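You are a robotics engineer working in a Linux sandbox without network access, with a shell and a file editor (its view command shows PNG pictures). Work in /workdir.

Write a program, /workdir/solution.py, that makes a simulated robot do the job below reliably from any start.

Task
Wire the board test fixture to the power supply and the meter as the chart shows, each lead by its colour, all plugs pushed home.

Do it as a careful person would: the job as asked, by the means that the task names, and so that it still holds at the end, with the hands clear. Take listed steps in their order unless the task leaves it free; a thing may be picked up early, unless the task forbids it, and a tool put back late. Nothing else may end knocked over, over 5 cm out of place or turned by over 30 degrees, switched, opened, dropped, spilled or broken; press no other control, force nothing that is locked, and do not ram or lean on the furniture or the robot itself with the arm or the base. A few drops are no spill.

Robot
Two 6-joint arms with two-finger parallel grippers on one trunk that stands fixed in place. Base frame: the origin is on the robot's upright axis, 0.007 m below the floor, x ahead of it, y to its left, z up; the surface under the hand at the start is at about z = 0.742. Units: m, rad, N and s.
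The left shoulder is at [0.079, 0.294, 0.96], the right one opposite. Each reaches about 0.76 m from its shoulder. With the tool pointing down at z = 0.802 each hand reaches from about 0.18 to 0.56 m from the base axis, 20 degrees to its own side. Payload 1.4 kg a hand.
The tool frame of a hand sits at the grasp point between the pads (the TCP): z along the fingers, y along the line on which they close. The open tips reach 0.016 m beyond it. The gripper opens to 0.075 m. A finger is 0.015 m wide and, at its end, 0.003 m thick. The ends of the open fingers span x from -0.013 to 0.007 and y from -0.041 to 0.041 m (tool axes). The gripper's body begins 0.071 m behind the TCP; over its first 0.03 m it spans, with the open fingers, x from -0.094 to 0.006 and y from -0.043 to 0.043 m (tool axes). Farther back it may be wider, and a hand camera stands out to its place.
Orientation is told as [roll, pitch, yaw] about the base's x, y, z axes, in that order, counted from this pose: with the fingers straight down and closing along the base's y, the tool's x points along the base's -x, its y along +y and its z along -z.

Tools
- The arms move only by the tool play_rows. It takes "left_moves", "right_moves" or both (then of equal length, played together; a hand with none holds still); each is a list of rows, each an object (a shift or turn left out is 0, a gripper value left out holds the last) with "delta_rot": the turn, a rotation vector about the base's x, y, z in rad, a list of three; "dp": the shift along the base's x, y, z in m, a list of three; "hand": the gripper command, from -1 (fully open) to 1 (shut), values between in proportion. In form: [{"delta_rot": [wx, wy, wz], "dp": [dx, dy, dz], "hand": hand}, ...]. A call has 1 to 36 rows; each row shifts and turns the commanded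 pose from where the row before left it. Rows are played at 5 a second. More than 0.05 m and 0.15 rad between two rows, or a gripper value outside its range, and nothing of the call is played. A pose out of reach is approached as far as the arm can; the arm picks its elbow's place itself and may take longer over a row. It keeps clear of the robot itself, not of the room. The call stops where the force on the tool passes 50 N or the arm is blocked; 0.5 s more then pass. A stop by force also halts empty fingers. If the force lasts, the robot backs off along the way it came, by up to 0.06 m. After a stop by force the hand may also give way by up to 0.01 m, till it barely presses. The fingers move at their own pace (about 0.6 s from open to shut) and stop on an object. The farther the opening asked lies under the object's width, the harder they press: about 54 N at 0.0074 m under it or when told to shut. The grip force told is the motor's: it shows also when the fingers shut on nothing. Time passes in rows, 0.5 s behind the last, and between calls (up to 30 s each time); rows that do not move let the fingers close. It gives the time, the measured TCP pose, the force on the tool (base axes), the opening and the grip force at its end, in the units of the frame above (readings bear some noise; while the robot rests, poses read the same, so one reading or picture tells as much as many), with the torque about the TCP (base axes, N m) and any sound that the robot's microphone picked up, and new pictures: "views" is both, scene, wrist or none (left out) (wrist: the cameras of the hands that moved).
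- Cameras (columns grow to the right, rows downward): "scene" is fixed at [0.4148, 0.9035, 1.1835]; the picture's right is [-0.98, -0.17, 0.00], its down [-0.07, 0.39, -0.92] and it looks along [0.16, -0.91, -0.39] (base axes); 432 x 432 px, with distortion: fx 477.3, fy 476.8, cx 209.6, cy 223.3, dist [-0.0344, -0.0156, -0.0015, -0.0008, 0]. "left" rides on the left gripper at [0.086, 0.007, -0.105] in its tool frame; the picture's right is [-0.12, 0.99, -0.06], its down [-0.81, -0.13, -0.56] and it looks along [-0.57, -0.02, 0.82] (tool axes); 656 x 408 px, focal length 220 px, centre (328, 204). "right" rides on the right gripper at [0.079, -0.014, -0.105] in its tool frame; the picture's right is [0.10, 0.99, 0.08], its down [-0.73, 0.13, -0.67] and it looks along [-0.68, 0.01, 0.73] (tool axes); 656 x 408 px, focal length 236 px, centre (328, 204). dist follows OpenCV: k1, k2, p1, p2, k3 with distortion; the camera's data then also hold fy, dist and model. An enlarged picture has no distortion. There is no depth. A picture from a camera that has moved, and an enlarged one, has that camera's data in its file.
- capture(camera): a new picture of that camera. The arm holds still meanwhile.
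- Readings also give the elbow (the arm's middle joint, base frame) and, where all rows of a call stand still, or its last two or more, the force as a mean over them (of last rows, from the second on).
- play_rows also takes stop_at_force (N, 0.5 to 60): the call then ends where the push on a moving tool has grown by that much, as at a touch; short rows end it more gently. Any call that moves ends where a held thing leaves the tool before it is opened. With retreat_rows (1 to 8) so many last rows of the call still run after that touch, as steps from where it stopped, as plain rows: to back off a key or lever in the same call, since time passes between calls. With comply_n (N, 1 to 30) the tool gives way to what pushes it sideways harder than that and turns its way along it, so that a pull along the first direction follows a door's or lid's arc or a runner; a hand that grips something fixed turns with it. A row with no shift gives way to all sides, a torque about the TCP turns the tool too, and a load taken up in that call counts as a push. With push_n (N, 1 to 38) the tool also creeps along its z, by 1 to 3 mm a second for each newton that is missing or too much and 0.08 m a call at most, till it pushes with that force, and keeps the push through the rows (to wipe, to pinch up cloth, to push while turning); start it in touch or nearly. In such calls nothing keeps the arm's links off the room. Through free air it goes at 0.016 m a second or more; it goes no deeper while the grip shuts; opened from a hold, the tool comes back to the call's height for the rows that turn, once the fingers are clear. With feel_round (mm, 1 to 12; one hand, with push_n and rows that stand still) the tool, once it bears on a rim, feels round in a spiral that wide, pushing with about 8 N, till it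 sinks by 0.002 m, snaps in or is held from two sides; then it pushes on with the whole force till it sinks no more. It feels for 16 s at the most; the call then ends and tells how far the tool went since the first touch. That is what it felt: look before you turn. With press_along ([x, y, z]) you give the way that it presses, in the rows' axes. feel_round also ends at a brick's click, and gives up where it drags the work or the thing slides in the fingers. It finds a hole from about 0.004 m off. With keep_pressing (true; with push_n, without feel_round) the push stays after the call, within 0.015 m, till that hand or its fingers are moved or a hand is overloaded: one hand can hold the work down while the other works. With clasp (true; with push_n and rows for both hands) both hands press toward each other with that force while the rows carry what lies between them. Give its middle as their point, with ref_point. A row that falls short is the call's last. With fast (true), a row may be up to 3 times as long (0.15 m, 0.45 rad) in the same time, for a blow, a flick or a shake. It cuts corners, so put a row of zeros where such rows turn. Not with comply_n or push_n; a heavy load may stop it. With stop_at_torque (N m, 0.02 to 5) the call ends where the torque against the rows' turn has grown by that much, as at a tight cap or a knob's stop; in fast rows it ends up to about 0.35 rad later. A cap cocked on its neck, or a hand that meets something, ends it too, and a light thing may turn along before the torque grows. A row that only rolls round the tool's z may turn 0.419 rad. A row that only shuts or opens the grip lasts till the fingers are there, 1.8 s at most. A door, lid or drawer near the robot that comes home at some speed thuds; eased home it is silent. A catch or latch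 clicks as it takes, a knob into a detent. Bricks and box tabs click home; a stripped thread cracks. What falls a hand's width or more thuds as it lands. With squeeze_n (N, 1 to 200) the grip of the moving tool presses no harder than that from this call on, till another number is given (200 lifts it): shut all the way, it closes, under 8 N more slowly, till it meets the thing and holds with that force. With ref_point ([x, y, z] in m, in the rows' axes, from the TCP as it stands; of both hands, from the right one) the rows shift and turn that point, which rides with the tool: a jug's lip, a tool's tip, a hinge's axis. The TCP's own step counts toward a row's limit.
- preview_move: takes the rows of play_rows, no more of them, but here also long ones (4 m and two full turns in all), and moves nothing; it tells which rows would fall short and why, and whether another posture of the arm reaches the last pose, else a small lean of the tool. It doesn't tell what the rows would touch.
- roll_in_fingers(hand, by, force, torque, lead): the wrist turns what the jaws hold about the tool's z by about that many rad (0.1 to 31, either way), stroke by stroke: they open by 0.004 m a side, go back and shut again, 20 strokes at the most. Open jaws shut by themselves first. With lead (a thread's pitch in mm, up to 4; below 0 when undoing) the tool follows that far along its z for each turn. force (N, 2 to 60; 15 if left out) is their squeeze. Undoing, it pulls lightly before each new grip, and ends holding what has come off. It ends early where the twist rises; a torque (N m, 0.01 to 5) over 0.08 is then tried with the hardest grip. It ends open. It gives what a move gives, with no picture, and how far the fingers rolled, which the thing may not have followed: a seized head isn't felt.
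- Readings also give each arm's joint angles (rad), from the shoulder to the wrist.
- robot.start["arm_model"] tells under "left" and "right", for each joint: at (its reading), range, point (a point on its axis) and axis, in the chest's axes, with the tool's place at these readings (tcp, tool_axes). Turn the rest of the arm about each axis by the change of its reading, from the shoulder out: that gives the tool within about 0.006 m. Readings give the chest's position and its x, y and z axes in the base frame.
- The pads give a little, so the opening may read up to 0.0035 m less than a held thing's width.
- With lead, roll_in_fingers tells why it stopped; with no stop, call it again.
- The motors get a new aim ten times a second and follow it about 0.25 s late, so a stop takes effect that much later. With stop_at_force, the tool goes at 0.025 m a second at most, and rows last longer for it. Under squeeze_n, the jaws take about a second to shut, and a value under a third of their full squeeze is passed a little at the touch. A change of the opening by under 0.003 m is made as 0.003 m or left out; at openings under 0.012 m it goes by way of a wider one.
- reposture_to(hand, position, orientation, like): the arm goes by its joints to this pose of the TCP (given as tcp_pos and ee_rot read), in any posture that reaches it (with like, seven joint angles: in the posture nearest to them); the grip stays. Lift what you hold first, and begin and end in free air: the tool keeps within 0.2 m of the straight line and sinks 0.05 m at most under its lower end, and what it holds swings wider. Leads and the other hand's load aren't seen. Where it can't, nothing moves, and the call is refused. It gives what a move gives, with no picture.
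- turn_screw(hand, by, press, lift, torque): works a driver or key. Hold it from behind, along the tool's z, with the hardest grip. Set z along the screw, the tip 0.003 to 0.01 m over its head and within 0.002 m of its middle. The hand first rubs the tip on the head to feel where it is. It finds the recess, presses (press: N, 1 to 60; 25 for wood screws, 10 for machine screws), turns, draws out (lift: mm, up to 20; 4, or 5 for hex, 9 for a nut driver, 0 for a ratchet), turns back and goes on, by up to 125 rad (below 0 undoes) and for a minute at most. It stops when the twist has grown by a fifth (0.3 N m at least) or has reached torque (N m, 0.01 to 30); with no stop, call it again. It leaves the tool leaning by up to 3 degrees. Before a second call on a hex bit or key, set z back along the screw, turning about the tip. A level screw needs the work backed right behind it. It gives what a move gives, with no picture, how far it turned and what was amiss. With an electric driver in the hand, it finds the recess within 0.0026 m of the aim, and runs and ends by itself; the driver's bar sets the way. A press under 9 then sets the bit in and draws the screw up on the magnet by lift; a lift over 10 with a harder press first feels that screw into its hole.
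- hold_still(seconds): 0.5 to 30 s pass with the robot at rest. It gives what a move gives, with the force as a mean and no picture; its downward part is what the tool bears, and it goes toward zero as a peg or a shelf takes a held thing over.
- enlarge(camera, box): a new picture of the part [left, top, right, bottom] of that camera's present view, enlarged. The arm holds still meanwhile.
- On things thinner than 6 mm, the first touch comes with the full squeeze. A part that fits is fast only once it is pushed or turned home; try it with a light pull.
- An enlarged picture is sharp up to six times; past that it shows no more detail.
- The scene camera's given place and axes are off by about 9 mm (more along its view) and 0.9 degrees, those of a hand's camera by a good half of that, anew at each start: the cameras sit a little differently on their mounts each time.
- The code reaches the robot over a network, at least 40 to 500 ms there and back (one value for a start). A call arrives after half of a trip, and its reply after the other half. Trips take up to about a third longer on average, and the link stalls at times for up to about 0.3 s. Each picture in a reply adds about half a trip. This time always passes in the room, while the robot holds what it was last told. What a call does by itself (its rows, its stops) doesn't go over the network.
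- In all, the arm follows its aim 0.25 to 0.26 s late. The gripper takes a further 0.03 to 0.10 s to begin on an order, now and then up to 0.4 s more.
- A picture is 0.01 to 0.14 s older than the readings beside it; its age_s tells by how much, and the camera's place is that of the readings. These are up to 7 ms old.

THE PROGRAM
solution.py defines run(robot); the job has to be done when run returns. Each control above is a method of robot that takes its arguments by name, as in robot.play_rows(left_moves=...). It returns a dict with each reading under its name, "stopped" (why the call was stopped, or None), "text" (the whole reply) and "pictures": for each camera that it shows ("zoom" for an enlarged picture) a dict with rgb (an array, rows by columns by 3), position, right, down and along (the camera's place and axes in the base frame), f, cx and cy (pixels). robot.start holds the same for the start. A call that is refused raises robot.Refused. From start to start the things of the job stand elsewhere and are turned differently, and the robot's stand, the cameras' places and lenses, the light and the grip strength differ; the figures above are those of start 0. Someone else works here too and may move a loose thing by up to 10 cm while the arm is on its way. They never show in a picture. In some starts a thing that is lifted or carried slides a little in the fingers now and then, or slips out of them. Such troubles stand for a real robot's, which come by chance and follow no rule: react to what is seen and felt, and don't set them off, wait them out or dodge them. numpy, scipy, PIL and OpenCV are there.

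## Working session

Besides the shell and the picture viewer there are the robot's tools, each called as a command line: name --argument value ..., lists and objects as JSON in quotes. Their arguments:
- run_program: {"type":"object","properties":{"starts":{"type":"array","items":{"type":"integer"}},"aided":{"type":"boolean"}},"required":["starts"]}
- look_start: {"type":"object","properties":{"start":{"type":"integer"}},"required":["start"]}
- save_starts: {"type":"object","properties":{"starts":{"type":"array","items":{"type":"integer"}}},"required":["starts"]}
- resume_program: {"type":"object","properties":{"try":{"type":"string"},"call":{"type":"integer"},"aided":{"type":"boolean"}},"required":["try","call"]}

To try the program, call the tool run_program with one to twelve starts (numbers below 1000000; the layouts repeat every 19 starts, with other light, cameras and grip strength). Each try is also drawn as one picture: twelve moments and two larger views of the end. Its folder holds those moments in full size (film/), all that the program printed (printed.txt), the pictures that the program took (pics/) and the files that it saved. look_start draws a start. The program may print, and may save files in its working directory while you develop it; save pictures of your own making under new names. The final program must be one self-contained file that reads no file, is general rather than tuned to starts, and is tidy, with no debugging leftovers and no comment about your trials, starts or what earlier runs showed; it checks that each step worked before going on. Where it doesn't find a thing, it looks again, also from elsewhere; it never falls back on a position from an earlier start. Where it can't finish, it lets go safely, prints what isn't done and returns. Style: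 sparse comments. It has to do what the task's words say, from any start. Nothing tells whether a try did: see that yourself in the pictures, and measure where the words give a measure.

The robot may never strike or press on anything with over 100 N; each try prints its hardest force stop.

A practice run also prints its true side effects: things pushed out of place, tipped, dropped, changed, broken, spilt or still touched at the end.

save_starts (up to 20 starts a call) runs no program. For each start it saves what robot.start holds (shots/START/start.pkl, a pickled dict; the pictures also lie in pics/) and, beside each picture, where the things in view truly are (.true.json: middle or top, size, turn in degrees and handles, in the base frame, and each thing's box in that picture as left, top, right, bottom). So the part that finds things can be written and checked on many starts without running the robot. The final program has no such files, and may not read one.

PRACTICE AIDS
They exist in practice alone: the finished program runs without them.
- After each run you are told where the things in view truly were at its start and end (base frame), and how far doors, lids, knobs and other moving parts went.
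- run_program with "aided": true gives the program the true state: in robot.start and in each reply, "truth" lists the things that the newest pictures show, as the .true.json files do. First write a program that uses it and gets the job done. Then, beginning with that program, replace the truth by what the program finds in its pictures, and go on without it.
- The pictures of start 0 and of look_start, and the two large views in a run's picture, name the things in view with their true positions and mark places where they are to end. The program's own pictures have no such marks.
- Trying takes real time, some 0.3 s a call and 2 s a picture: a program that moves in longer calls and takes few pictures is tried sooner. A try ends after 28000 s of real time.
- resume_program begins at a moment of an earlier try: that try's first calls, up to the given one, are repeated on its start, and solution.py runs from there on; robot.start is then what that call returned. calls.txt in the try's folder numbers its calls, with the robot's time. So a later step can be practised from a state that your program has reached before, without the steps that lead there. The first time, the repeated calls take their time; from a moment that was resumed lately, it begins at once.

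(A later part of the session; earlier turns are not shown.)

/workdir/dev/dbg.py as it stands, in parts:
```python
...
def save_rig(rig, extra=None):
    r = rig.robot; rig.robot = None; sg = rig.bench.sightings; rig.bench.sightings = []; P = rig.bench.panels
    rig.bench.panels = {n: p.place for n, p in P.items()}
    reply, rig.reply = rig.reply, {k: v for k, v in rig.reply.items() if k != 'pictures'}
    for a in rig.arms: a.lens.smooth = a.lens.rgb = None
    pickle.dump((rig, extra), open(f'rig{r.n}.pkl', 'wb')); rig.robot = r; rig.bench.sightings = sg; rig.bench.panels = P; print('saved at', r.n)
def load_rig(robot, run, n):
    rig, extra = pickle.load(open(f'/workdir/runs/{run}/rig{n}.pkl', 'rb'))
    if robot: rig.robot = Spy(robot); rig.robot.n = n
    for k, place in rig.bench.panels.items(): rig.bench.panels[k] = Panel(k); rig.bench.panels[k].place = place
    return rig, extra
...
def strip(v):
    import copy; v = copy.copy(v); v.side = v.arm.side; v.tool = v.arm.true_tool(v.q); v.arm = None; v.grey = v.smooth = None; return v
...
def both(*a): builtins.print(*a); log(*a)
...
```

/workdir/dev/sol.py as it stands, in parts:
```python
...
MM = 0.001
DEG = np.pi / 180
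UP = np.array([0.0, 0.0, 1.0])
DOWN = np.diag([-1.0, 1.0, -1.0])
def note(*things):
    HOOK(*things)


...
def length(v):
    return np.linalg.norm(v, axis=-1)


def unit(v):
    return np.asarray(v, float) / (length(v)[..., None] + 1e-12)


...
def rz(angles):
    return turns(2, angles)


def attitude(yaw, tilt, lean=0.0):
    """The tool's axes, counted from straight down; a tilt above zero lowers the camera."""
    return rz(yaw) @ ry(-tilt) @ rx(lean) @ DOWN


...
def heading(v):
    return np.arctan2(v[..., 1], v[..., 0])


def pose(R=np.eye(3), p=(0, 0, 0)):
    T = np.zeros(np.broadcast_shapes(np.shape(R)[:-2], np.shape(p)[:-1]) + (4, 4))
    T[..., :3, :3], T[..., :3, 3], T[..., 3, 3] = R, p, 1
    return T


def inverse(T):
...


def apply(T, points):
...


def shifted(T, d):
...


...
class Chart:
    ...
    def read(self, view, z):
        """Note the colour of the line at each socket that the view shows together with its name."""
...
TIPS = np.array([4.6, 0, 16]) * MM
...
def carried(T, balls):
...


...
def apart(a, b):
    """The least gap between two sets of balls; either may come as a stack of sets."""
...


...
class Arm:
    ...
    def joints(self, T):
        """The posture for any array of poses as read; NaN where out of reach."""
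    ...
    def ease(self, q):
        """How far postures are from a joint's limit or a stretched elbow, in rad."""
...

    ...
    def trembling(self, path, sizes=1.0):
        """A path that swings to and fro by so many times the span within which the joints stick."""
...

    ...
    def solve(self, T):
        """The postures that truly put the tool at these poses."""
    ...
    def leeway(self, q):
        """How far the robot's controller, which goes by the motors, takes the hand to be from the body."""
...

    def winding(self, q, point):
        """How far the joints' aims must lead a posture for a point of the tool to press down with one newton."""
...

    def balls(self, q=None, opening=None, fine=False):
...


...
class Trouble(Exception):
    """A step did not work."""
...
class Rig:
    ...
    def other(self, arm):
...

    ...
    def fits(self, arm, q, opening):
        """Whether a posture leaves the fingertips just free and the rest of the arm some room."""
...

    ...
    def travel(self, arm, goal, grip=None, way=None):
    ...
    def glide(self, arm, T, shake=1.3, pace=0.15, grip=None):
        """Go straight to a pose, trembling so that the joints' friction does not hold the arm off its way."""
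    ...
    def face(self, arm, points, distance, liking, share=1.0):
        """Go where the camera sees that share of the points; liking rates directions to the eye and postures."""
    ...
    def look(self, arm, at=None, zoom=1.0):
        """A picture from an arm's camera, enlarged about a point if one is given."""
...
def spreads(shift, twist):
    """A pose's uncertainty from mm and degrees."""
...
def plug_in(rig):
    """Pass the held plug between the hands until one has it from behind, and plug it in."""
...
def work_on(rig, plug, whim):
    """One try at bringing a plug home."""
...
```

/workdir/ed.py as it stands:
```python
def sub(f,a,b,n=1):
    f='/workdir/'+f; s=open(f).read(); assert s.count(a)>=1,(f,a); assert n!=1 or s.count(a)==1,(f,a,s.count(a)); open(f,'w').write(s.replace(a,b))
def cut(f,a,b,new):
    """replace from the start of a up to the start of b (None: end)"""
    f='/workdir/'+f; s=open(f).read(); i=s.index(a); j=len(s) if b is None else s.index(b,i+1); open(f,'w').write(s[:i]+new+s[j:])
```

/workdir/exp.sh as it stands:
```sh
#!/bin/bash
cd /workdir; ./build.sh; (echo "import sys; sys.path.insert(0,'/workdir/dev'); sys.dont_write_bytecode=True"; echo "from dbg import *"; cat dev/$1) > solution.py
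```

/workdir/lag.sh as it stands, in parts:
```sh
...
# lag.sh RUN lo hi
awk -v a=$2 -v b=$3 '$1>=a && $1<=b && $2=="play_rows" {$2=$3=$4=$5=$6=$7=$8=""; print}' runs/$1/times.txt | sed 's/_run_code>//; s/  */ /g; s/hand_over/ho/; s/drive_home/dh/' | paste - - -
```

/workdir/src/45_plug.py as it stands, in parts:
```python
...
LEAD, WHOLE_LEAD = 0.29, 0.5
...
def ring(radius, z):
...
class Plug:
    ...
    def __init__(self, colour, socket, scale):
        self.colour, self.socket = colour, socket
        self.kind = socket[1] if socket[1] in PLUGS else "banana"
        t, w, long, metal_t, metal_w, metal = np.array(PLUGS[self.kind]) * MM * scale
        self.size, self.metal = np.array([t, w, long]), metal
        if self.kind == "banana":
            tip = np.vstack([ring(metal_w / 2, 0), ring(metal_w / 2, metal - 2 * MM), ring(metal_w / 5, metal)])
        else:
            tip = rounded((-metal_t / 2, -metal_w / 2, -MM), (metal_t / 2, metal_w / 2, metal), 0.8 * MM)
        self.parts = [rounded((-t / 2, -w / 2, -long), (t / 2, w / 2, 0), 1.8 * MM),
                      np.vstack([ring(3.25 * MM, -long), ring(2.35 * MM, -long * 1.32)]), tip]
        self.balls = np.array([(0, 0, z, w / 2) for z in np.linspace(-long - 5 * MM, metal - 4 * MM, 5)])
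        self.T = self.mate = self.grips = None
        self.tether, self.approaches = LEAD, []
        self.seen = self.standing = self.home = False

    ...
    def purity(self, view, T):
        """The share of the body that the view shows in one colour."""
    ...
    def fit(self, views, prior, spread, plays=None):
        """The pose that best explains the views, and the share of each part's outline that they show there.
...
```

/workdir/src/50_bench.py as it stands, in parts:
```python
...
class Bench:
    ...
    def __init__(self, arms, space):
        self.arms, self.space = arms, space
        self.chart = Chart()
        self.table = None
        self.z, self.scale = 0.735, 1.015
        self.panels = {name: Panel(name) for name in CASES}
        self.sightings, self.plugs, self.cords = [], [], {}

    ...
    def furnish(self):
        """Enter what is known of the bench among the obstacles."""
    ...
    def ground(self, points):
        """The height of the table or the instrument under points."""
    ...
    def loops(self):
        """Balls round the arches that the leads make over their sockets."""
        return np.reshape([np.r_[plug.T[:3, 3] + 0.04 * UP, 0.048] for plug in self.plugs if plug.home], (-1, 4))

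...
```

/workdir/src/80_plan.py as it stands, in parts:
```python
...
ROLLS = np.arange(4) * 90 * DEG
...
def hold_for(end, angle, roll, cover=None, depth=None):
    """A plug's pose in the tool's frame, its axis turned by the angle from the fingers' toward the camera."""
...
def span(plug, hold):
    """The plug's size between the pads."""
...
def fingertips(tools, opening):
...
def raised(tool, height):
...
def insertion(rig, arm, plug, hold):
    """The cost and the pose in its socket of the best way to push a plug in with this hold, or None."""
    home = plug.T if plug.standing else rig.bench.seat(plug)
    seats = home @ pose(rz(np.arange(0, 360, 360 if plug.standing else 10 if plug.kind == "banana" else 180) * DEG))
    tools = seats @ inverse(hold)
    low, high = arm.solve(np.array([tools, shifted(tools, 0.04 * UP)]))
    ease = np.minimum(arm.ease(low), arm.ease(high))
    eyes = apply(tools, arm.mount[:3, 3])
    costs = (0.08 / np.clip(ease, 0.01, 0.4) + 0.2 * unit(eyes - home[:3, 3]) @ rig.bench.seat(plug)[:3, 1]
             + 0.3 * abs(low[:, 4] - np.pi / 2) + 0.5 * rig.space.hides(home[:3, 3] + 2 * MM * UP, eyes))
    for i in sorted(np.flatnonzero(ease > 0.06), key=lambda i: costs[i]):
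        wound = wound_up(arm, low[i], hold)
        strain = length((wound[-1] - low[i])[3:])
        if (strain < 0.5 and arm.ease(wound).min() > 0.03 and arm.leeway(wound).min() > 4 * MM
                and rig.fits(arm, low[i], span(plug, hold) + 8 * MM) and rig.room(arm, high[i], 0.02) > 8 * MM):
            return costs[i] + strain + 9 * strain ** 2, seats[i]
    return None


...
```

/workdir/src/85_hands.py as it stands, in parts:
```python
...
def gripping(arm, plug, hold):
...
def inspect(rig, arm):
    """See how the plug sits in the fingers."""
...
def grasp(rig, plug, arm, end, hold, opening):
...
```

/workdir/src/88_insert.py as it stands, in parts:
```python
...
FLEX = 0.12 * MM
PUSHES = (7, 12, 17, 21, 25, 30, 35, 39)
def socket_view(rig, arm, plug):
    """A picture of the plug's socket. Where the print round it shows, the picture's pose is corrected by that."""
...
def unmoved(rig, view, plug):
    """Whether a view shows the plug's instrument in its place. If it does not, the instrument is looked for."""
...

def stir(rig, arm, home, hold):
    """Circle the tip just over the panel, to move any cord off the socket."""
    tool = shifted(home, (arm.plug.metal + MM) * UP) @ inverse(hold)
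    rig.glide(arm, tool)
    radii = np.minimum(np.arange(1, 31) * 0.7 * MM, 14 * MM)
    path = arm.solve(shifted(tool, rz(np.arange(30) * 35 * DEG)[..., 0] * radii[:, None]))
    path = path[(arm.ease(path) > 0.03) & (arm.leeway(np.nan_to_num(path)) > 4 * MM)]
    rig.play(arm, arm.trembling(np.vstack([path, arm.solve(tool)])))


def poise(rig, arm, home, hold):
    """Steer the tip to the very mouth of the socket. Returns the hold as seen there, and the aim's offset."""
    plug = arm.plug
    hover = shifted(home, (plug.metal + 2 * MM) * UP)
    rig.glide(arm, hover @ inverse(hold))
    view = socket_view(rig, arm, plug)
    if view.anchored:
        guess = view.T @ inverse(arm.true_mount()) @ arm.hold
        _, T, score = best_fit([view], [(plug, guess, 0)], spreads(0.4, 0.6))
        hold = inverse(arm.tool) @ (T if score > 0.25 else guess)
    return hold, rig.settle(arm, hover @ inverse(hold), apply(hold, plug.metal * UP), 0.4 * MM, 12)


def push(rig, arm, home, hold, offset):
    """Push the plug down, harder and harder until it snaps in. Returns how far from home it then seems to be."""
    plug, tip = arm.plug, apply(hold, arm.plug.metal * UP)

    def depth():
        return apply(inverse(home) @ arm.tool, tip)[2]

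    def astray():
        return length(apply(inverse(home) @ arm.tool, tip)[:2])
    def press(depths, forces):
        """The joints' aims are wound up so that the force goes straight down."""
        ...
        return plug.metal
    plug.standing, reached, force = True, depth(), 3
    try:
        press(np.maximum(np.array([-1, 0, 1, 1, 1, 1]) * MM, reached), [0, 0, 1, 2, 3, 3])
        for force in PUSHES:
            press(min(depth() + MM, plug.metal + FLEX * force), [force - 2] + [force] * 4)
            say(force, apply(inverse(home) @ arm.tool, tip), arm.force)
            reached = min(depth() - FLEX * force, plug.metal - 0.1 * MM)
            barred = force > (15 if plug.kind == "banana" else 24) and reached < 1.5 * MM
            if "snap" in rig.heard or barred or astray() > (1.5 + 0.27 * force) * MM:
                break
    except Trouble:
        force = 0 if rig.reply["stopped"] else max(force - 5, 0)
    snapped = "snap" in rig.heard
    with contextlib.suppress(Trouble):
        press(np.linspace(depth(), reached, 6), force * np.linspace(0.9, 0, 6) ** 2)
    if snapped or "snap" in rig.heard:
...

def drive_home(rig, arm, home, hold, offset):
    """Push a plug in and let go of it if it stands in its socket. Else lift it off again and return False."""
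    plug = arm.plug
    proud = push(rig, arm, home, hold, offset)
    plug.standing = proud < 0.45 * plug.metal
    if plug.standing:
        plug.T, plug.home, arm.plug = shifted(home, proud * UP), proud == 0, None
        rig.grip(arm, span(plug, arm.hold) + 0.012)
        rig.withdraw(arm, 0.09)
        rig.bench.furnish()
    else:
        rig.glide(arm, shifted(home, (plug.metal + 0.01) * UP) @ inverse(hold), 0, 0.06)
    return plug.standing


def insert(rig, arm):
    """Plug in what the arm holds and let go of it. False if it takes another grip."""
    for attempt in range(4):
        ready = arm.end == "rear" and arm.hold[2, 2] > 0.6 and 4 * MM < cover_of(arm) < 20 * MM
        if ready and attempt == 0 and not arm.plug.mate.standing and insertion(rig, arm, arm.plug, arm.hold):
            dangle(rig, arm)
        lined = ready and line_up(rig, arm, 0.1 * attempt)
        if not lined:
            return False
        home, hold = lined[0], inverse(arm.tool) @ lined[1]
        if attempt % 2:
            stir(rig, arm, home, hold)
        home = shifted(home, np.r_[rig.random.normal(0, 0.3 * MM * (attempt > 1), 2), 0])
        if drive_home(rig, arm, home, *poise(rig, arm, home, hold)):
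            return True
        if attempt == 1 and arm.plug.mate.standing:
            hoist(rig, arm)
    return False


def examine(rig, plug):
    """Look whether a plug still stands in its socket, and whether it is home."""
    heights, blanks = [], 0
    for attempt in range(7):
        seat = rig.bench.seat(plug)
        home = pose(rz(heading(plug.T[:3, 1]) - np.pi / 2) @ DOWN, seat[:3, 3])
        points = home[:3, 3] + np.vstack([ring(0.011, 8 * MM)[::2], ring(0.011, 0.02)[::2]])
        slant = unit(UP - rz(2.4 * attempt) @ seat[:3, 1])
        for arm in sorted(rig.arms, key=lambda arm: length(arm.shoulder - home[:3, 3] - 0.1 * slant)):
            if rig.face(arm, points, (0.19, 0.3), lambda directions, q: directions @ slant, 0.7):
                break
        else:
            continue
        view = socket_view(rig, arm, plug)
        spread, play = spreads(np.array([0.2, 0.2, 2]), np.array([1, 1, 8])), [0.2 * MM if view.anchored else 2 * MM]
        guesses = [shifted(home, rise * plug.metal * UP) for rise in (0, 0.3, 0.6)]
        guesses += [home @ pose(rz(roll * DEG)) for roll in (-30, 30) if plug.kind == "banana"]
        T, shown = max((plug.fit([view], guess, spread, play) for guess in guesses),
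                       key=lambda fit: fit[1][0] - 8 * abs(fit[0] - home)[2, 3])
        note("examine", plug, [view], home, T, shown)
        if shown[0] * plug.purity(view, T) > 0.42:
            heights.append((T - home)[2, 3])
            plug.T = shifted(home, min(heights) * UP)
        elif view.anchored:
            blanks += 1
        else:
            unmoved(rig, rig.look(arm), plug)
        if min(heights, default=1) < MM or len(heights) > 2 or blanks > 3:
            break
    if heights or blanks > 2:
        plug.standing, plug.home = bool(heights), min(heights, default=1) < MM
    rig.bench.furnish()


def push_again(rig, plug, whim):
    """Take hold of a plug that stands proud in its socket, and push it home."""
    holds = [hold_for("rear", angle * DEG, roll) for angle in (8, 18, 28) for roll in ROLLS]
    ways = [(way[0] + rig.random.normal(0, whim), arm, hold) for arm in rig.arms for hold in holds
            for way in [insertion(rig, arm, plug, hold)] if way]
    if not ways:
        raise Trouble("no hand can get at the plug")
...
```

```bash
cd /workdir; cat > /tmp/p.py <<'E'
import sys; sys.path.insert(0,'/workdir')
from ed import *
f='src/88_insert.py'
cut(f,'def stir(','def poise(','''def stir(rig, arm, home, hold):
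    """Circle the tip just over the panel, to move any cord off the socket."""
    tool = shifted(home, (arm.plug.metal + 0.5 * MM) * UP) @ inverse(hold)
    rig.glide(arm, tool)
    radii = np.minimum(np.arange(1, 45) * 0.5 * MM, 17 * MM)
    angles = rig.random.uniform(0, 2 * np.pi) + rig.random.choice([-30, 30]) * DEG * np.arange(len(radii))
    path = arm.solve(shifted(tool, rz(angles)[..., 0] * radii[:, None]))
    path = path[(arm.ease(path) > 0.03) & (arm.leeway(np.nan_to_num(path)) > 4 * MM)]
    rig.play(arm, arm.trembling(np.vstack([path, arm.solve(tool)])))


''')
cut(f,'def push(','def drive_home(','''def press(rig, arm, tools, point, forces):
    """Take up poses with the joints' aims so wound up that a point of the tool presses straight down."""
    q = arm.solve(tools) + np.zeros((len(forces), 1))
    if not np.isfinite(q).all():
        raise Trouble(f"out of the {arm.side} arm's reach")
    rig.play(arm, arm.trembling(q + np.outer(forces, arm.winding(q[0], point)), np.r_[np.ones(len(q) - 1), 0]))


def push(rig, arm, home, hold, offset):
    """Push the plug down, harder and harder until it snaps in. Returns how far from home it then seems to be.

    A plug that takes much more force than the others did has something under it, and is not forced.
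    """
    plug, tip = arm.plug, apply(hold, arm.plug.metal * UP)
    enough = np.median(rig.bench.snaps or [25]) + 9 + 3 * len(plug.setbacks)

    def depth():
        return apply(inverse(home) @ arm.tool, tip)[2]

    def astray():
        return length(apply(inverse(home) @ arm.tool, tip)[:2])

    def sink(depths, forces):
        press(rig, arm, shifted(home, offset + np.outer(plug.metal - depths, UP)) @ inverse(hold), tip, forces)

    say("hover", apply(inverse(home) @ arm.tool, tip), offset)
    if astray() > 1.5 * MM:
        return plug.metal
    plug.standing, reached, force = True, depth(), 3
    try:
        sink(np.maximum(np.array([-1, 0, 1, 1, 1, 1]) * MM, reached), [0, 0, 1, 2, 3, 3])
        for force in PUSHES:
            sink(min(depth() + MM, plug.metal + FLEX * force), [force - 2] + [force] * 4)
            say(force, apply(inverse(home) @ arm.tool, tip), arm.force)
            reached = min(depth() - FLEX * force, plug.metal - 0.1 * MM)
            barred = force > (15 if plug.kind == "banana" else 20) and reached < 1.5 * MM
            if "snap" in rig.heard or force >= enough or barred or astray() > (1.5 + 0.27 * force) * MM:
                break
    except Trouble:
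        force = 0 if rig.reply["stopped"] else max(force - 5, 0)
    snapped = "snap" in rig.heard
    with contextlib.suppress(Trouble):
        sink(np.linspace(depth(), reached, 6), force * np.linspace(0.9, 0, 6) ** 2)
    snapped |= "snap" in rig.heard
    plug.balked = force >= min(enough, PUSHES[-1]) and not snapped
    if snapped:
        rig.bench.snaps.append(max(force, PUSHES[1]))
        return 0.0
    hold = hold @ inverse(arm.hold)
    inspect(rig, arm)
    tip = apply(hold @ arm.hold, plug.metal * UP)
    say("after", apply(inverse(home) @ arm.tool, tip))
    return plug.metal if astray() > 4 * MM else max(plug.metal - depth(), 0.1 * MM)


''')
sub(f,'if attempt % 2:','if (attempt + bool(arm.plug.setbacks)) % 2:')
cut(f,'def examine(',None,'''def examine(rig, plug):
    """Look whether a plug still stands in its socket, and whether it is home, until two views agree."""
    heights, blanks, limit = [], 0, (1.4 if plug.balked else 0.9) * MM
    for attempt in range(8):
        seat = rig.bench.seat(plug)
        home = pose(rz(heading(plug.T[:3, 1]) - np.pi / 2) @ DOWN, seat[:3, 3])
        points = home[:3, 3] + np.vstack([ring(0.011, 8 * MM)[::2], ring(0.011, 0.02)[::2]])
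        slant = unit(UP - rz(2.4 * attempt - 0.8) @ seat[:3, 1])
        for arm in sorted(rig.arms, key=lambda arm: length(arm.shoulder - home[:3, 3] - 0.1 * slant)):
            if rig.face(arm, points, (0.19, 0.3), lambda directions, q: directions @ slant, 0.7):
                break
        else:
            continue
        view = socket_view(rig, arm, plug)
        spread, play = spreads(np.array([0.2, 0.2, 2]), np.array([1, 1, 8])), [0.2 * MM if view.anchored else 2 * MM]
        guesses = [shifted(home, rise * plug.metal * UP) for rise in (0, 0.3, 0.6)]
        guesses += [home @ pose(rz(roll * DEG)) for roll in (-30, 30) if plug.kind == "banana"]
        T, shown = max((plug.fit([view], guess, spread, play) for guess in guesses),
                       key=lambda fit: fit[1][0] - 8 * abs(fit[0] - home)[2, 3])
        note("examine", plug, [view], home, T, shown)
        if shown[0] * plug.purity(view, T) > 0.42:
            heights.append((T - home)[2, 3])
            plug.T = pose(rz(heading(T[:3, 1]) - np.pi / 2) @ DOWN, home[:3, 3] + np.median(heights) * UP)
        elif view.anchored:
            blanks += 1
        else:
            unmoved(rig, rig.look(arm), plug)
        if np.bincount(np.less(heights, limit), minlength=2).max() > 1 or blanks > 3:
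            break
    if heights or blanks > 2:
        plug.standing, plug.home = bool(heights), np.median(heights or [1]) < limit
    rig.bench.furnish()


def rest_beside(rig, arm, plug):
    """A pose in which a hand's shut fingers rest on the panel near a plug that the other hand holds."""
    bench, seat, count, draw = rig.bench, rig.bench.seat(plug), 6000, rig.random.uniform
    places = apply(seat, draw((-0.06, -0.025, 0), (0.06, 0.02, 0), (count, 3)))
    R = attitude(heading(places - arm.shoulder) + draw(-2, 2, count), draw(-1, 0.7, count), draw(-0.8, 0.8, count))
    tools = pose(R, places - R @ TIPS)
    tools[:, 2, 3] += seat[2, 3] - fingertips(tools, 0)[..., 2].min(axis=1)
    on_panel = (bench.ground(places[:, None] + ring(7 * MM, 0)[::3]) > bench.z).all(axis=1)
    tools = tools[on_panel & (arm.ease(arm.joints(tools)) > 0.2)]
    others = np.vstack([rig.other(arm).balls(), carried(plug.T, plug.balls)])
    gaps = np.minimum(apart(arm.balls(arm.joints(tools), 0), others), 0.02)
    for tool in tools[np.argsort(length(apply(tools, TIPS) - seat[:3, 3]) + 0.1 * tools[:, 2, 2] - 4 * gaps)]:
        q = arm.solve(np.array([raised(tool, height) for height in (3 * MM, 0.02, 0.04)]))
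        if arm.ease(q).min() > 0.1 and apart(arm.balls(q, 0), others).min() > 6 * MM and rig.fits(arm, q[0], 0):
            return tool
    raise Trouble("the other hand can't hold the instrument down")


def pull_out(rig, arm):
    """Draw the held plug out of its socket, while the other hand holds the instrument down."""
    plug, helper, tool = arm.plug, rig.other(arm), arm.tool
    plug.setbacks.append(tool[:3, 0])
    plug.balked = False
    rest = rest_beside(rig, helper, plug)
    rig.travel(helper, helper.solve(raised(rest, 0.04)), 0)
    rig.glide(helper, rest)
    try:
        for force in (5, 8, 12, 16, 21):
            press(rig, helper, rest, TIPS, [force - 3] + [force - 1] * 3)
            press(rig, arm, shifted(tool, 5 * MM * UP), arm.hold[:3, 3], [3 - force] + [-force] * 4)
            say("pull", (arm.tool - tool)[:3, 3], force, helper.force, arm.force)
            if (arm.tool - tool)[2, 3] > 0.6 * plug.metal + FLEX * force:
                rig.glide(arm, shifted(tool, (plug.metal + 8 * MM) * UP), 0)
                plug.standing = not gripping(arm, plug, arm.hold)
                return inspect(rig, arm)
        rig.glide(arm, tool, 0)
        raise Trouble("the plug is stuck")
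    finally:
        rig.glide(helper, rest, 0)
        rig.glide(helper, raised(rest, 0.04), 0, 0.25)


def push_again(rig, plug, whim):
    """Take hold of a plug that stands proud and push it home; or, if pushing did not help, pull it out."""
    holds = [hold_for("rear", angle * DEG, roll) for angle in (8, 18, 28) for roll in ROLLS]
    ways = [(way[0] + rig.random.normal(0, whim), arm, hold) for arm in rig.arms for hold in holds
            for way in [insertion(rig, arm, plug, hold)] if way]
    if not ways:
        raise Trouble("no hand can get at the plug")
    _, arm, hold = min(ways, key=lambda way: way[0])
    grasp(rig, plug, arm, "rear", hold, span(plug, hold) + 0.014)
    if plug.balked:
        pull_out(rig, arm)
    else:
        home = pose(plug.T[:3, :3], rig.bench.seat(plug)[:3, 3])
        drive_home(rig, arm, home, inverse(arm.tool) @ shifted(home, (plug.T - home)[2, 3] * UP), np.zeros(3))
''')
sub('src/45_plug.py','''        self.tether, self.approaches = LEAD, []
        self.seen = self.standing = self.home = False''','''        self.tether, self.approaches, self.setbacks = LEAD, [], []
        self.seen = self.standing = self.balked = self.home = False''')
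sub('src/50_bench.py','self.sightings, self.plugs, self.cords = [], [], {}','self.sightings, self.plugs, self.snaps, self.cords = [], [], [], {}')
sub('src/80_plan.py','''2 * MM * UP, eyes))
''','''2 * MM * UP, eyes))
    # The cord leaves the fingers on the camera's side, and winds under the plug if it has to go the other way.
    costs += 0.5 * np.maximum(0.2 - tools[:, :2, 0] @ unit((plug.mate.T - home)[:2, 3]), 0)
    costs += sum(0.8 * np.exp(-2 * length(tools[:, :3, 0] - side) ** 2) for side in plug.setbacks)
''')
E
python3 /tmp/p.py; ./build.sh; grep -n "plug.mate.T\b\|\.mate\.T," src/85_hands.py src/95_run.py | head -20
```

```text
src/85_hands.py:107:    anchor, here = plug.mate.T[:3, 3], (arm.tool @ arm.hold)[:3, 3]
src/85_hands.py:134:    plug.mate.T, plug.tether = pose(plug.mate.T[:3, :3], spot), 2 * WHOLE_LEAD
src/85_hands.py:214:    good &= length(points - plug.mate.T[:3, 3]) > 0.12 * plug.mate.standing
src/85_hands.py:232:    bench, anchor, spot = rig.bench, plug.mate.T[:3, 3], plug.T[:3, 3]
```

```bash
cd /workdir; cat > /tmp/p.py <<'E'
import sys; sys.path.insert(0,'/workdir')
from ed import *
sub('src/88_insert.py','else 20) and reached','else 24) and reached')
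sub('src/50_bench.py','0.048] for plug in self.plugs if plug.home]','0.048] for plug in self.plugs if plug.standing]')
E
python3 /tmp/p.py; cat > dev/e18.py <<'E'
import os
CASES_={'55':('052_start55',326,[12,12,17]),'47':('036_start47',927,[21,25,25,25,21,25]),'43':('036_start43',295,[17]),'48':('046_start48',555,[17,21,21,21])}
def run(robot):
    run,n,snaps=CASES_[open('/workdir/dev/which.txt').read().strip()]
    rig,_=load_rig(robot,run,n); rig.bench.snaps=snaps
    if not hasattr(rig.bench,'cords'): rig.bench.cords={c:[] for c in WIRING}
    for p in rig.bench.plugs: p.setbacks=[]; p.balked=False; p.__dict__.setdefault('approaches',[]); p.__dict__.setdefault('tether',.33)
    arm=[a for a in rig.arms if a.plug][0]; plug=arm.plug
    real=sol.insertion
    def old(rig,arm,plug,hold):
        T=plug.mate.T; plug.mate.T=rig.bench.seat(plug)
        try: return real(rig,arm,plug,hold)
        finally: plug.mate.T=T
    both('yaw old/new',heading((old(rig,arm,plug,arm.hold)[1]@inverse(arm.hold))[:3,0])/DEG,heading((real(rig,arm,plug,arm.hold)[1]@inverse(arm.hold))[:3,0])/DEG)
    sol.insertion=old; d=sol.dangle; sol.dangle=lambda *a:0
    plug_in(rig); sol.insertion=real; sol.dangle=d
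    for i in range(5):
        if plug.home: break
        work_on(rig,plug,.12*(i+1))
    examine(rig,plug); both('home',plug.home,len(plug.setbacks)); save_rig(rig)
E
echo 55 > dev/which.txt; ./exp.sh e18.py
```

```text
(no output)
```

resume_program --try "052_start55" --call 326

```text
start 55: the program ran to its end; ended at 768 s after 114 calls; force stops 0; side effects: none; picture: runs/054_start55/film.png
truly, at the start (base frame, m): red test lead middle [0.31, 0.5, 0.734]; red plug middle [0.176, 0.46, 0.735], turned 117.0 degrees; red plug middle [0.233, 0.516, 0.735], turned 38.0 degrees; black test lead middle [0.555, 0.343, 0.732]; black plug middle [0.423, 0.361, 0.735], turned 75.0 degrees; black plug middle [0.446, 0.429, 0.735], turned 61.0 degrees; white test lead middle [0.315, -0.275, 0.732]; white plug middle [0.209, -0.216, 0.733], turned 57.0 degrees; yellow test lead middle [0.517, -0.402, 0.733]; yellow plug middle [0.385, -0.367, 0.735], turned 82.0 degrees; yellow plug middle [0.415, -0.352, 0.735], turned 35.0 degrees; bench meter middle [0.333, -0.117, 0.753], turned -84.0 degrees; bench power supply middle [0.378, 0.252, 0.757], turned -90.0 degrees; board test fixture middle [0.311, 0.052, 0.748], turned -89.0 degrees; wiring chart middle [0.578, 0.069, 0.855], turned -90.0 degrees
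truly, at the end (base frame, m): red test lead middle [0.31, 0.5, 0.734]; red plug middle [0.176, 0.46, 0.735], turned 117.0 degrees; red plug middle [0.233, 0.516, 0.735], turned 38.0 degrees; black test lead middle [0.284, 0.14, 0.791]; black plug middle [0.28, 0.072, 0.773], turned -120.0 degrees; black plug middle [0.33, 0.252, 0.793], turned -6.0 degrees; white test lead middle [0.292, 0.136, 0.792]; white plug middle [0.33, 0.211, 0.795], turned 1.0 degrees; white plug middle [0.281, 0.03, 0.777], turned -176.0 degrees; yellow test lead middle [0.517, -0.402, 0.733]; yellow plug middle [0.385, -0.367, 0.735], turned 82.0 degrees; yellow plug middle [0.415, -0.352, 0.735], turned 35.0 degrees; board test fixture middle [0.311, 0.052, 0.748], turned -89.0 degrees; bench meter middle [0.333, -0.117, 0.753], turned -84.0 degrees; wiring chart middle [0.578, 0.069, 0.855], turned -90.0 degrees; bench power supply middle [0.378, 0.252, 0.757], turned -90.0 degrees
yaw old/new -129.42125920602865 130.57874079397135
@354 t616 b>fMINUS
home True 1
```

```bash
cd /workdir; sed 's/  */ /g' runs/054_start55/log.txt | cut -c1-130
```

```text
yaw old/new -129.42125920602865 130.57874079397135
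 @326 right rear a8 r90 p[ 2.7 0.3 30.7] w 0.0103 cover 14.1
saved at 326
 0 best black d [0.1 1.4 1.3] [ 1. -0.5 -0.1] q [0.76 0.5 0.28]
 socket [-0.9 -0. ] right 3.5
 socket [-1.4 0.8] left 3.6
 1 best black d [-0.1 -1.8 -1.9] [-3.3 0.3 0.2] q [0.67 0.43 0.35]
 2 best black d [-0. -0. -0.] [-0.1 -0.1 0. ] q [0.82 0. 0.34]
 socket [-1.8 -0.3] right 3.4
 3 best black d [-0.1 0.2 0. ] [-0.2 -0.4 0. ] q [0.53 0.03 0.39]
 hover [-0.4 -0.1 -2.9] [-0.0007 -0.0019 -0.0008]
 7 [-0.5 0.3 8.4] [-0.7 0.9 4.4]
 12 [-0.7 -0.1 12.6] [-1.8 -1.7 9.9]
 17 [ 0. -0.4 13.9] [ 0.7 0.9 17. ]
 21 [-0.6 -0.5 14.4] [ 0.3 2.2 21.7]
 4 best black d [-0.1 0. 0.8] [ 2.7 -0.3 -0.3] q [0.6 0.07 0.41]
 5 best black d [-0.1 1.3 3. ] [ 3. -0.6 -0.5] q [0.61 0.15 0.43]
 6 best black d [0. 0.5 0.7] [ 0.5 -0. -0.2] q [0.63 0.14 0.42]
 after [ 0.4 -0.1 11.7]
@354 t616 b>fMINUS
saved at 354
 socket [-2. 0.8] left 3.3
 7 examine black d [ 0.1 0.1 -2. ] [0.5 1.4 2.1] q [0.57 0.41 0.32]
 socket [-0.5 1.7] right 3.3
 8 examine black d [-0.2 0.2 -1.6] [ 0.7 0.5 -2.9] q [0.55 0.43 0.44]
 9 best black d [-1.4 0.2 0.4] [-0.4 1. 2.2] q [0.72 0.4 0.33]
 10 best black d [ 0.1 -0.2 0.4] [-0.3 0.2 0.6] q [0.73 0.44 0.33]
 11 best black d [-0.4 -1.5 -0.2] [-0.5 -0.1 0.9] q [0.67 0.57 0.24]
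 12 best black d [-0.3 -0. -0.1] [ 0. -0.7 -0.7] q [0.73 0.53 0.28]
 grip 10.0
 pull [-0.2 0.1 1.7] 5 [ 0.6 -0.3 3.3] [-0.1 -0.1 -5.3]
 pull [0.7 0.1 6.4] 8 [ 0.8 -1.2 7. ] [ 1.6 -1.8 -3.8]
 pull [ 5.6 -2.3 17.3] 12 [ 0.7 0.8 10.4] [-1.3 0.1 -1.2]
 13 best black d [-0.1 -0.6 -0.7] [1.7 0.2 0.1] q [0.52 0.49 0.87]
 @382 left rear a6 r-90 p[ 2.2 0.1 29.5] w 0.01 cover 13.0
saved at 382
 hindered [-2.8 2.8 -3. 12.3 15.4 -3. ]
 hindered [-4.2 3.8 -5.3 -2.3 19.2 2.3]
 14 best black d [0. 0.2 0.6] [-1.2 -0.6 0.1] q [0.47 0.69 0.75]
 socket [1.1 2.2] left 3.6
 socket [-1.8 2.7] right 3.9
 15 best black d [-0.4 -0.1 -0.1] [ 0.9 0.2 -1.3] q [0.54 0.61 0.53]
 16 best black d [-0.1 -0.1 -0.1] [-0. 0. -0.] q [0.51 0. 0.38]
 socket [ 0.4 -0.5] right 2.2
 17 best black d [-0.7 -0.1 -0. ] [ 1.9 -0.1 1.4] q [0.65 0.52 0.88]
 18 best black d [-0.3 -0.1 -0. ] [0. 0.1 0. ] q [0.74 0. 0.87]
 socket [1.3 2.2] left 3.4
 19 best black d [ 0.4 0.3 -0. ] [-0.2 0.2 -0.3] q [0.66 0.31 0.71]
 hover [ 0.1 0.3 -3. ] [ 0.0011 -0.0038 0.0008]
 7 [-0.5 -2. 0.4] [ 0.3 -1.4 9.3]
 12 [-0.3 -1.6 0.7] [-1.3 0.2 11.3]
 17 [-0.5 -1.5 1.1] [-0.7 0.6 16.2]
 20 best black d [ 0.1 1.4 -1.7] [ 0.6 0.7 -0.7] q [0.69 0.57 0.72]
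 after [ 1.7 -1.5 -0. ]
 21 best black d [ 0.6 -0.2 -0.2] [-2.1 -0.3 -0.1] q [0.51 0.71 0.78]
 socket [0.2 1.9] left 3.7
 socket [-0.6 2.5] right 3.8
 22 best black d [-0.4 -0.1 0.5] [ 1.5 0.4 -1.8] q [0.66 0.59 0.71]
 23 best black d [-0.1 -0.1 -0. ] [ 0.1 -0. -0. ] q [0.79 0. 0.6 ]
 socket [-0.1 2.1] left 3.8
 24 best black d [0.1 0.1 0. ] [-0.1 0.1 0.1] q [0.61 0.53 0.81]
 hover [-0. -0.2 -1.4] [ 0.0004 -0.001 0.0009]
 7 [0.1 0.9 5.1] [-1.5 1.1 0.7]
 12 [-0.7 0.9 10.1] [-1.6 0.5 7.4]
 # 433 ['heard: snap']
 17 [-0.8 0.9 14.8] [-0.9 0.2 13.6]
 socket [-0. 1.8] left 3.4
 25 examine black d [-0. 0. -0.1] [ 1.1 -0.2 0.7] q [0.68 0.43 0.3 ]
 socket [-1. 1.7] left 2.3
 26 examine black d [-0.1 -0. 0.4] [-0.3 -0.3 0.8] q [0.69 0.5 0.3 ]
home True 1
saved at 440
```

```bash
cd /workdir; sed -i 's/(1.4 if plug.balked else 0.9)/(1.2 if plug.balked else 0.9)/' src/88_insert.py; grep -n "balked" src/*.py; cat runs/052_start56/printed.txt | cut -c1-150; grep -nE "hindered|snag|dangle|^@" runs/052_start56/log.txt | sed 's/  */ /g' | cut -c1-110 | head -70
```

```text
src/45_plug.py:42:        self.seen = self.standing = self.balked = self.home = False
src/88_insert.py:152:    plug.balked = force >= min(enough, PUSHES[-1]) and not snapped
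src/88_insert.py:200:    heights, blanks, limit = [], 0, (1.2 if plug.balked else 0.9) * MM
src/88_insert.py:254:    plug.balked = False
src/88_insert.py:283:    if plug.balked:
@48 t110 w>fCHARGE
@106 t225 w>sUSB
@168 t323 b>sMINUS
@262 t468 b>fMINUS
@329 t576 r>sPLUS
@416 t715 r>fPLUS
@480 t824 y>fPROBE
@555 t947 y>mVOLTS
HOME 8 real 2641
1:@48 t110 w>fCHARGE
31:@106 t225 w>sUSB
63:@168 t323 b>sMINUS
93: hindered [-2.5 -1.8 -3.2 -7.8 13.5 -1.5]
94: hindered [-2.4 -2.2 -2.8 -7.3 11.4 0.2]
95: hindered [-2.1 -1.2 -3.3 -9.4 11.6 -0.9]
96: hindered [-0.4 -0.6 -3.7 -5.5 9.5 -4.2]
97: hindered [ 0.2 -0.6 -5.9 -10.8 19.1 -0.5]
98: hindered [ 1. -0.5 -5.6 -10.5 16.8 -3.2]
110:@262 t468 b>fMINUS
138:@329 t576 r>sPLUS
174:@416 t715 r>fPLUS
202:@480 t824 y>fPROBE
230:@555 t947 y>mVOLTS
254: hindered [ 0.7 -0.4 -1.1 -3.3 9.6 2.8]
255: hindered [-0.8 -0.3 -1. -0.1 10.5 2.5]
256: hindered [-1.9 0.1 -1.5 -2.7 16.1 5. ]
```

View /workdir/runs/052_start56/film.png

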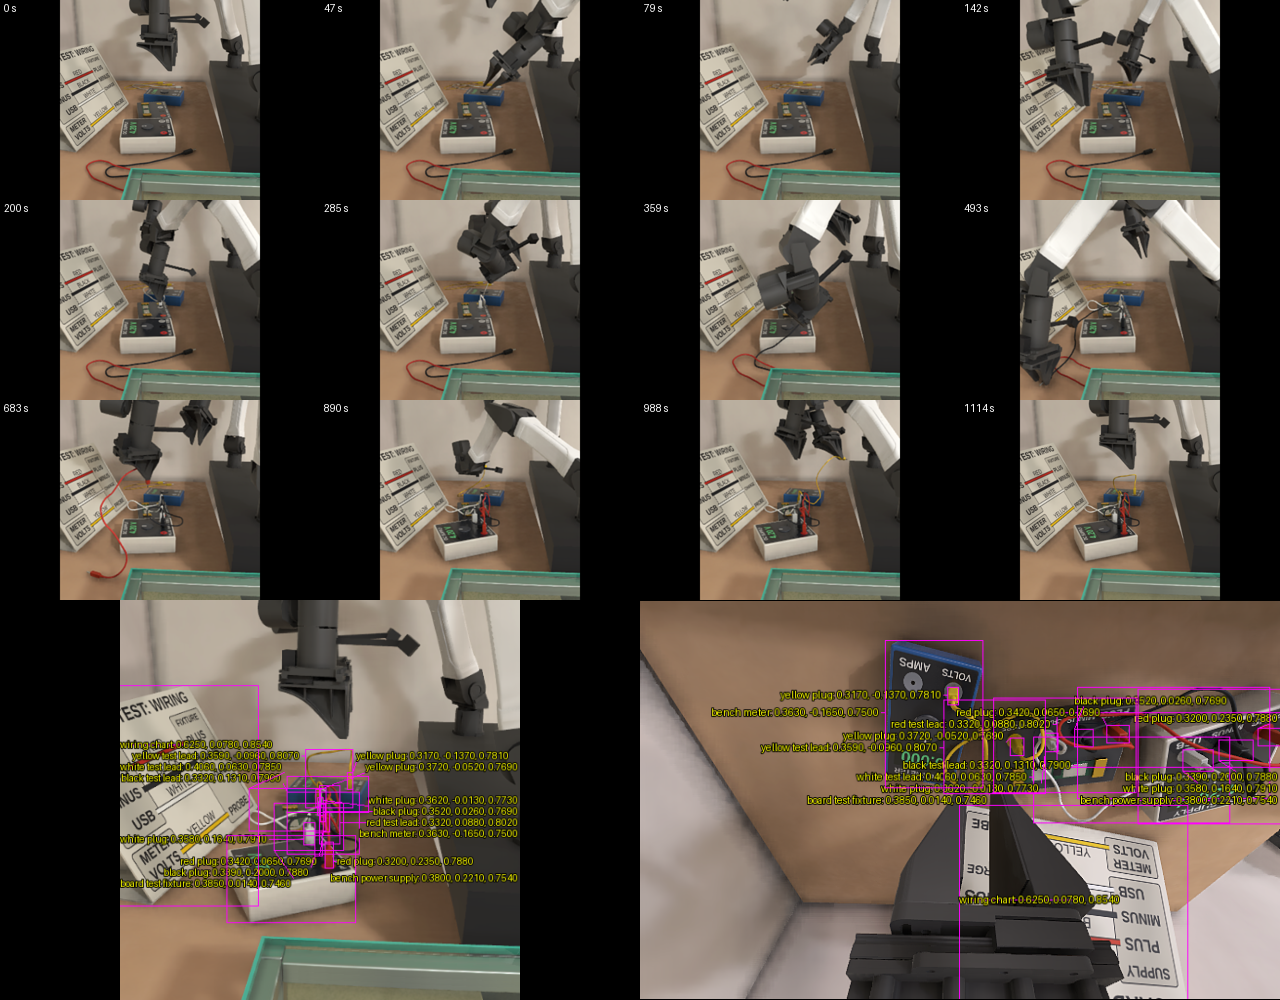

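```bash
cd /workdir; ./pics.py 052_start56 396-480 5 0.48; ./lg.py 052_start56 380-480 | tail -48; awk '$1>=404 && $1<=470' runs/052_start56/times.txt | cut -d' ' -f1,9- | sed 's/  */ /g; s/_run_module_as_main>//; s/_run_code>//' | cut -c1-80
```

```text
20
@416 t715 r>fPLUS
 83 red d [-0.1 -0.7 0.3] [0.5 0.1 -5.4] q [0.95 0.92 0.65]
 84 red d [-2.8 0.1 -1.4] [-0. -0.4 0.8] q [0.89 0.9 0.58]
 85 red d [-0.1 0.9 0.5] [0.1 1.1 -0.9] q [0.94 0.64 0.36]
 86 red d [-0.5 -0.2 -0.5] [-0.2 -0.1 0.2] q [0.92 0.48 0.45]
 grip 9.6
 87 red d [-2. 0.1 0.9] [-0.8 1.5 -0.2] q [0.95 0.86 0.6]
 @438 left front a-76 r180 p[-1.1 -0.1 13.6] w 0.0096 cover 8.9
 88 red d [-1.5 0. 1.2] [0.8 0.4 -0.3] q [0.93 0.68 0.64]
 89 red d [1.5 0.7 2.4] [0.2 -2.5 -0.1] q [0.85 0.74 0.]
 90 red d [-0.1 -3. 2.3] [-1.5 0.8 1.1] q [0.74 0.83 0.]
 take 9.6
 91 red d [0.9 2.6 0.6] [4.3 -0.3 -0.5] q [0.76 0.51 0.66]
 @455 right rear a10 r89 p[3.5 0.1 31.3] w 0.0096 cover 14.6
 92 red d [0.6 -0.2 -1.1] [-0.1 0.1 0.1] q [0.8 0.85 0.73]
 socket [0.3 -0.1] right 4.1
 socket [-1.4 -0.1] left 2.9
 93 red d [-0.7 -1.2 -1.3] [-1.7 0. 0.1] q [0.9 0.78 0.72]
 94 red d [0. -0.2 0.1] [-0.1 -0. 0.] q [0.81 0. 0.64]
 socket [-0.1 0.4] right 4.0
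 95 red d [0. 0.1 -0.1] [0.3 -0. 0.1] q [0.89 0.84 0.65]
 hover [0.4 -0.4 -1.1] [0.0012 -0.001 -0.0006]
 7 [-0.7 0.3 9.9] [2.4 4.1 5.6]
 # 477 ['heard: snap']
 12 [-1. -1.2 15.9] [-0.3 -1.5 8.5]
404 line_up>triangulate>socket_view 
405 poise>glide l* 8 [ 0 2 -1 -1 0 -1]
406 poise>socket_view 
407 poise>settle>glide l* 6 [ 0 0 0 -4 2 1]
408 poise>settle>glide l* 6 [ 0 2 -1 0 3 1]
409 poise>settle>glide l* 6 [ 2 3 0 -2 3 0]
410 drive_home>push>press l* 6 [ 1 11 8 -4 4 3]
411 drive_home>push>press l* 5 [ 3 17 13 15 7 5]
412 drive_home>push>press l* 5 [ 0 30 22 29 8 3]
413 drive_home>push>press l* 5 [ 3 44 35 34 12 3]
414 drive_home>push>press l* 6 [ 2 -4 0 2 2 3]
415 drive_home>grip l 3 [ 0 -3 0 3 1 1]
416 drive_home>withdraw>glide l 11 [ 3 -6 -5 8 1 5]
417 let_go>withdraw>glide l 9 [ 1 -10 1 2 3 3]
418 overlook>face>travel l 8 [-3 18 -7 0 13 -4]
419 find>overlook 
420 find>recognise>close_up 
421 recognise>face>travel l 15 [ 5 6 20 -22 -4 -6]
422 find>recognise>close_up 
423 grasp>travel l 27 [ -6 -14 7 -3 -1 4]
424 grasp>glide l 13 [ 0 1 2 -1 -4 0]
425 grasp>look_again>close_up 
426 grasp>glide l 12 [ 0 7 3 -8 0 4]
427 grasp>look_again>close_up 
428 grasp>grip l 3 [ 0 7 3 -8 0 2]
429 lift_off>withdraw>glide l* 8 [ 1 -15 -5 4 4 2]
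430 lift_off>inspect>close_up 
431 carry>travel>tow l* 2 [ 4 -4 -5 18 -5 -6]
432 carry>travel>tow l* 1 [ 2 -12 4 4 -5 -2]
433 carry>travel>tow l* 2 [ 2 -7 -1 12 -6 -10]
434 carry>travel>tow l* 2 [ 0 -19 4 16 3 -12]
435 carry>travel>tow l* 1 [ 0 -15 1 20 15 -14]
436 carry>travel>tow l* 2 [ 6 -3 0 15 -1 -3]
437 carry>travel>tow l* 2 [ 5 -1 4 6 -3 -6]
438 carry>travel>tow l* 2 [ 7 -2 3 11 0 -2]
439 hand_over>travel>tow l* 4 [-6 9 2 -3 -7 0]
440 hand_over>travel>tow l* 4 [-10 7 3 -4 -7 1]
441 hand_over>travel>tow l* 5 [ -6 9 5 -5 -11 7]
442 hand_over>travel>tow l* 5 [ -2 12 6 -9 -14 5]
443 hand_over>glide l* 6 [ 0 2 2 -1 -3 3]
444 hand_over>travel r 14 [-3 16 13 -4 -9 4]
445 hand_over>inspect>close_up 
446 hand_over>glide r 14 [ 1 -1 2 2 -2 0]
447 hand_over>close_up 
448 hand_over>glide r 10 [ 4 -1 -5 -1 0 1]
449 hand_over>close_up 
450 hand_over>settle>glide r 8 [ 3 -5 7 -4 1 1]
451 hand_over>settle>glide r 6 [ 3 -4 4 -1 -4 0]
452 hand_over>grip r 3 [ 3 -4 4 -1 -4 0]
453 hand_over>grip l 3 [-3 2 2 0 -3 0]
454 hand_over>glide l 7 [ 1 0 -3 5 5 2]
455 hand_over>inspect>close_up 
456 line_up>travel>tow r* 3 [ -3 15 -12 11 15 -4]
457 line_up>travel>tow r* 3 [-3 16 -9 6 12 -6]
458 line_up>travel>tow r* 2 [ -2 15 -12 7 13 0]
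459 line_up>travel>tow r* 4 [ 2 9 3 -4 11 -1]
460 line_up>travel>tow r* 1 [ 4 3 19 -17 13 -4]
461 line_up>inspect>close_up 
462 line_up 
463 line_up>glide r* 17 [ 0 2 4 -7 2 1]
464 line_up>triangulate>socket_view 
465 triangulate>face>travel l 19 [ 3 10 -8 -8 6 -8]
466 line_up>triangulate>socket_view 
467 poise>glide r* 8 [-4 7 -3 0 0 4]
468 poise>socket_view 
469 poise>settle>glide r* 6 [ -1 -3 9 -11 2 1]
470 poise>settle>glide r* 6 [-2 0 5 -6 3 3]
```

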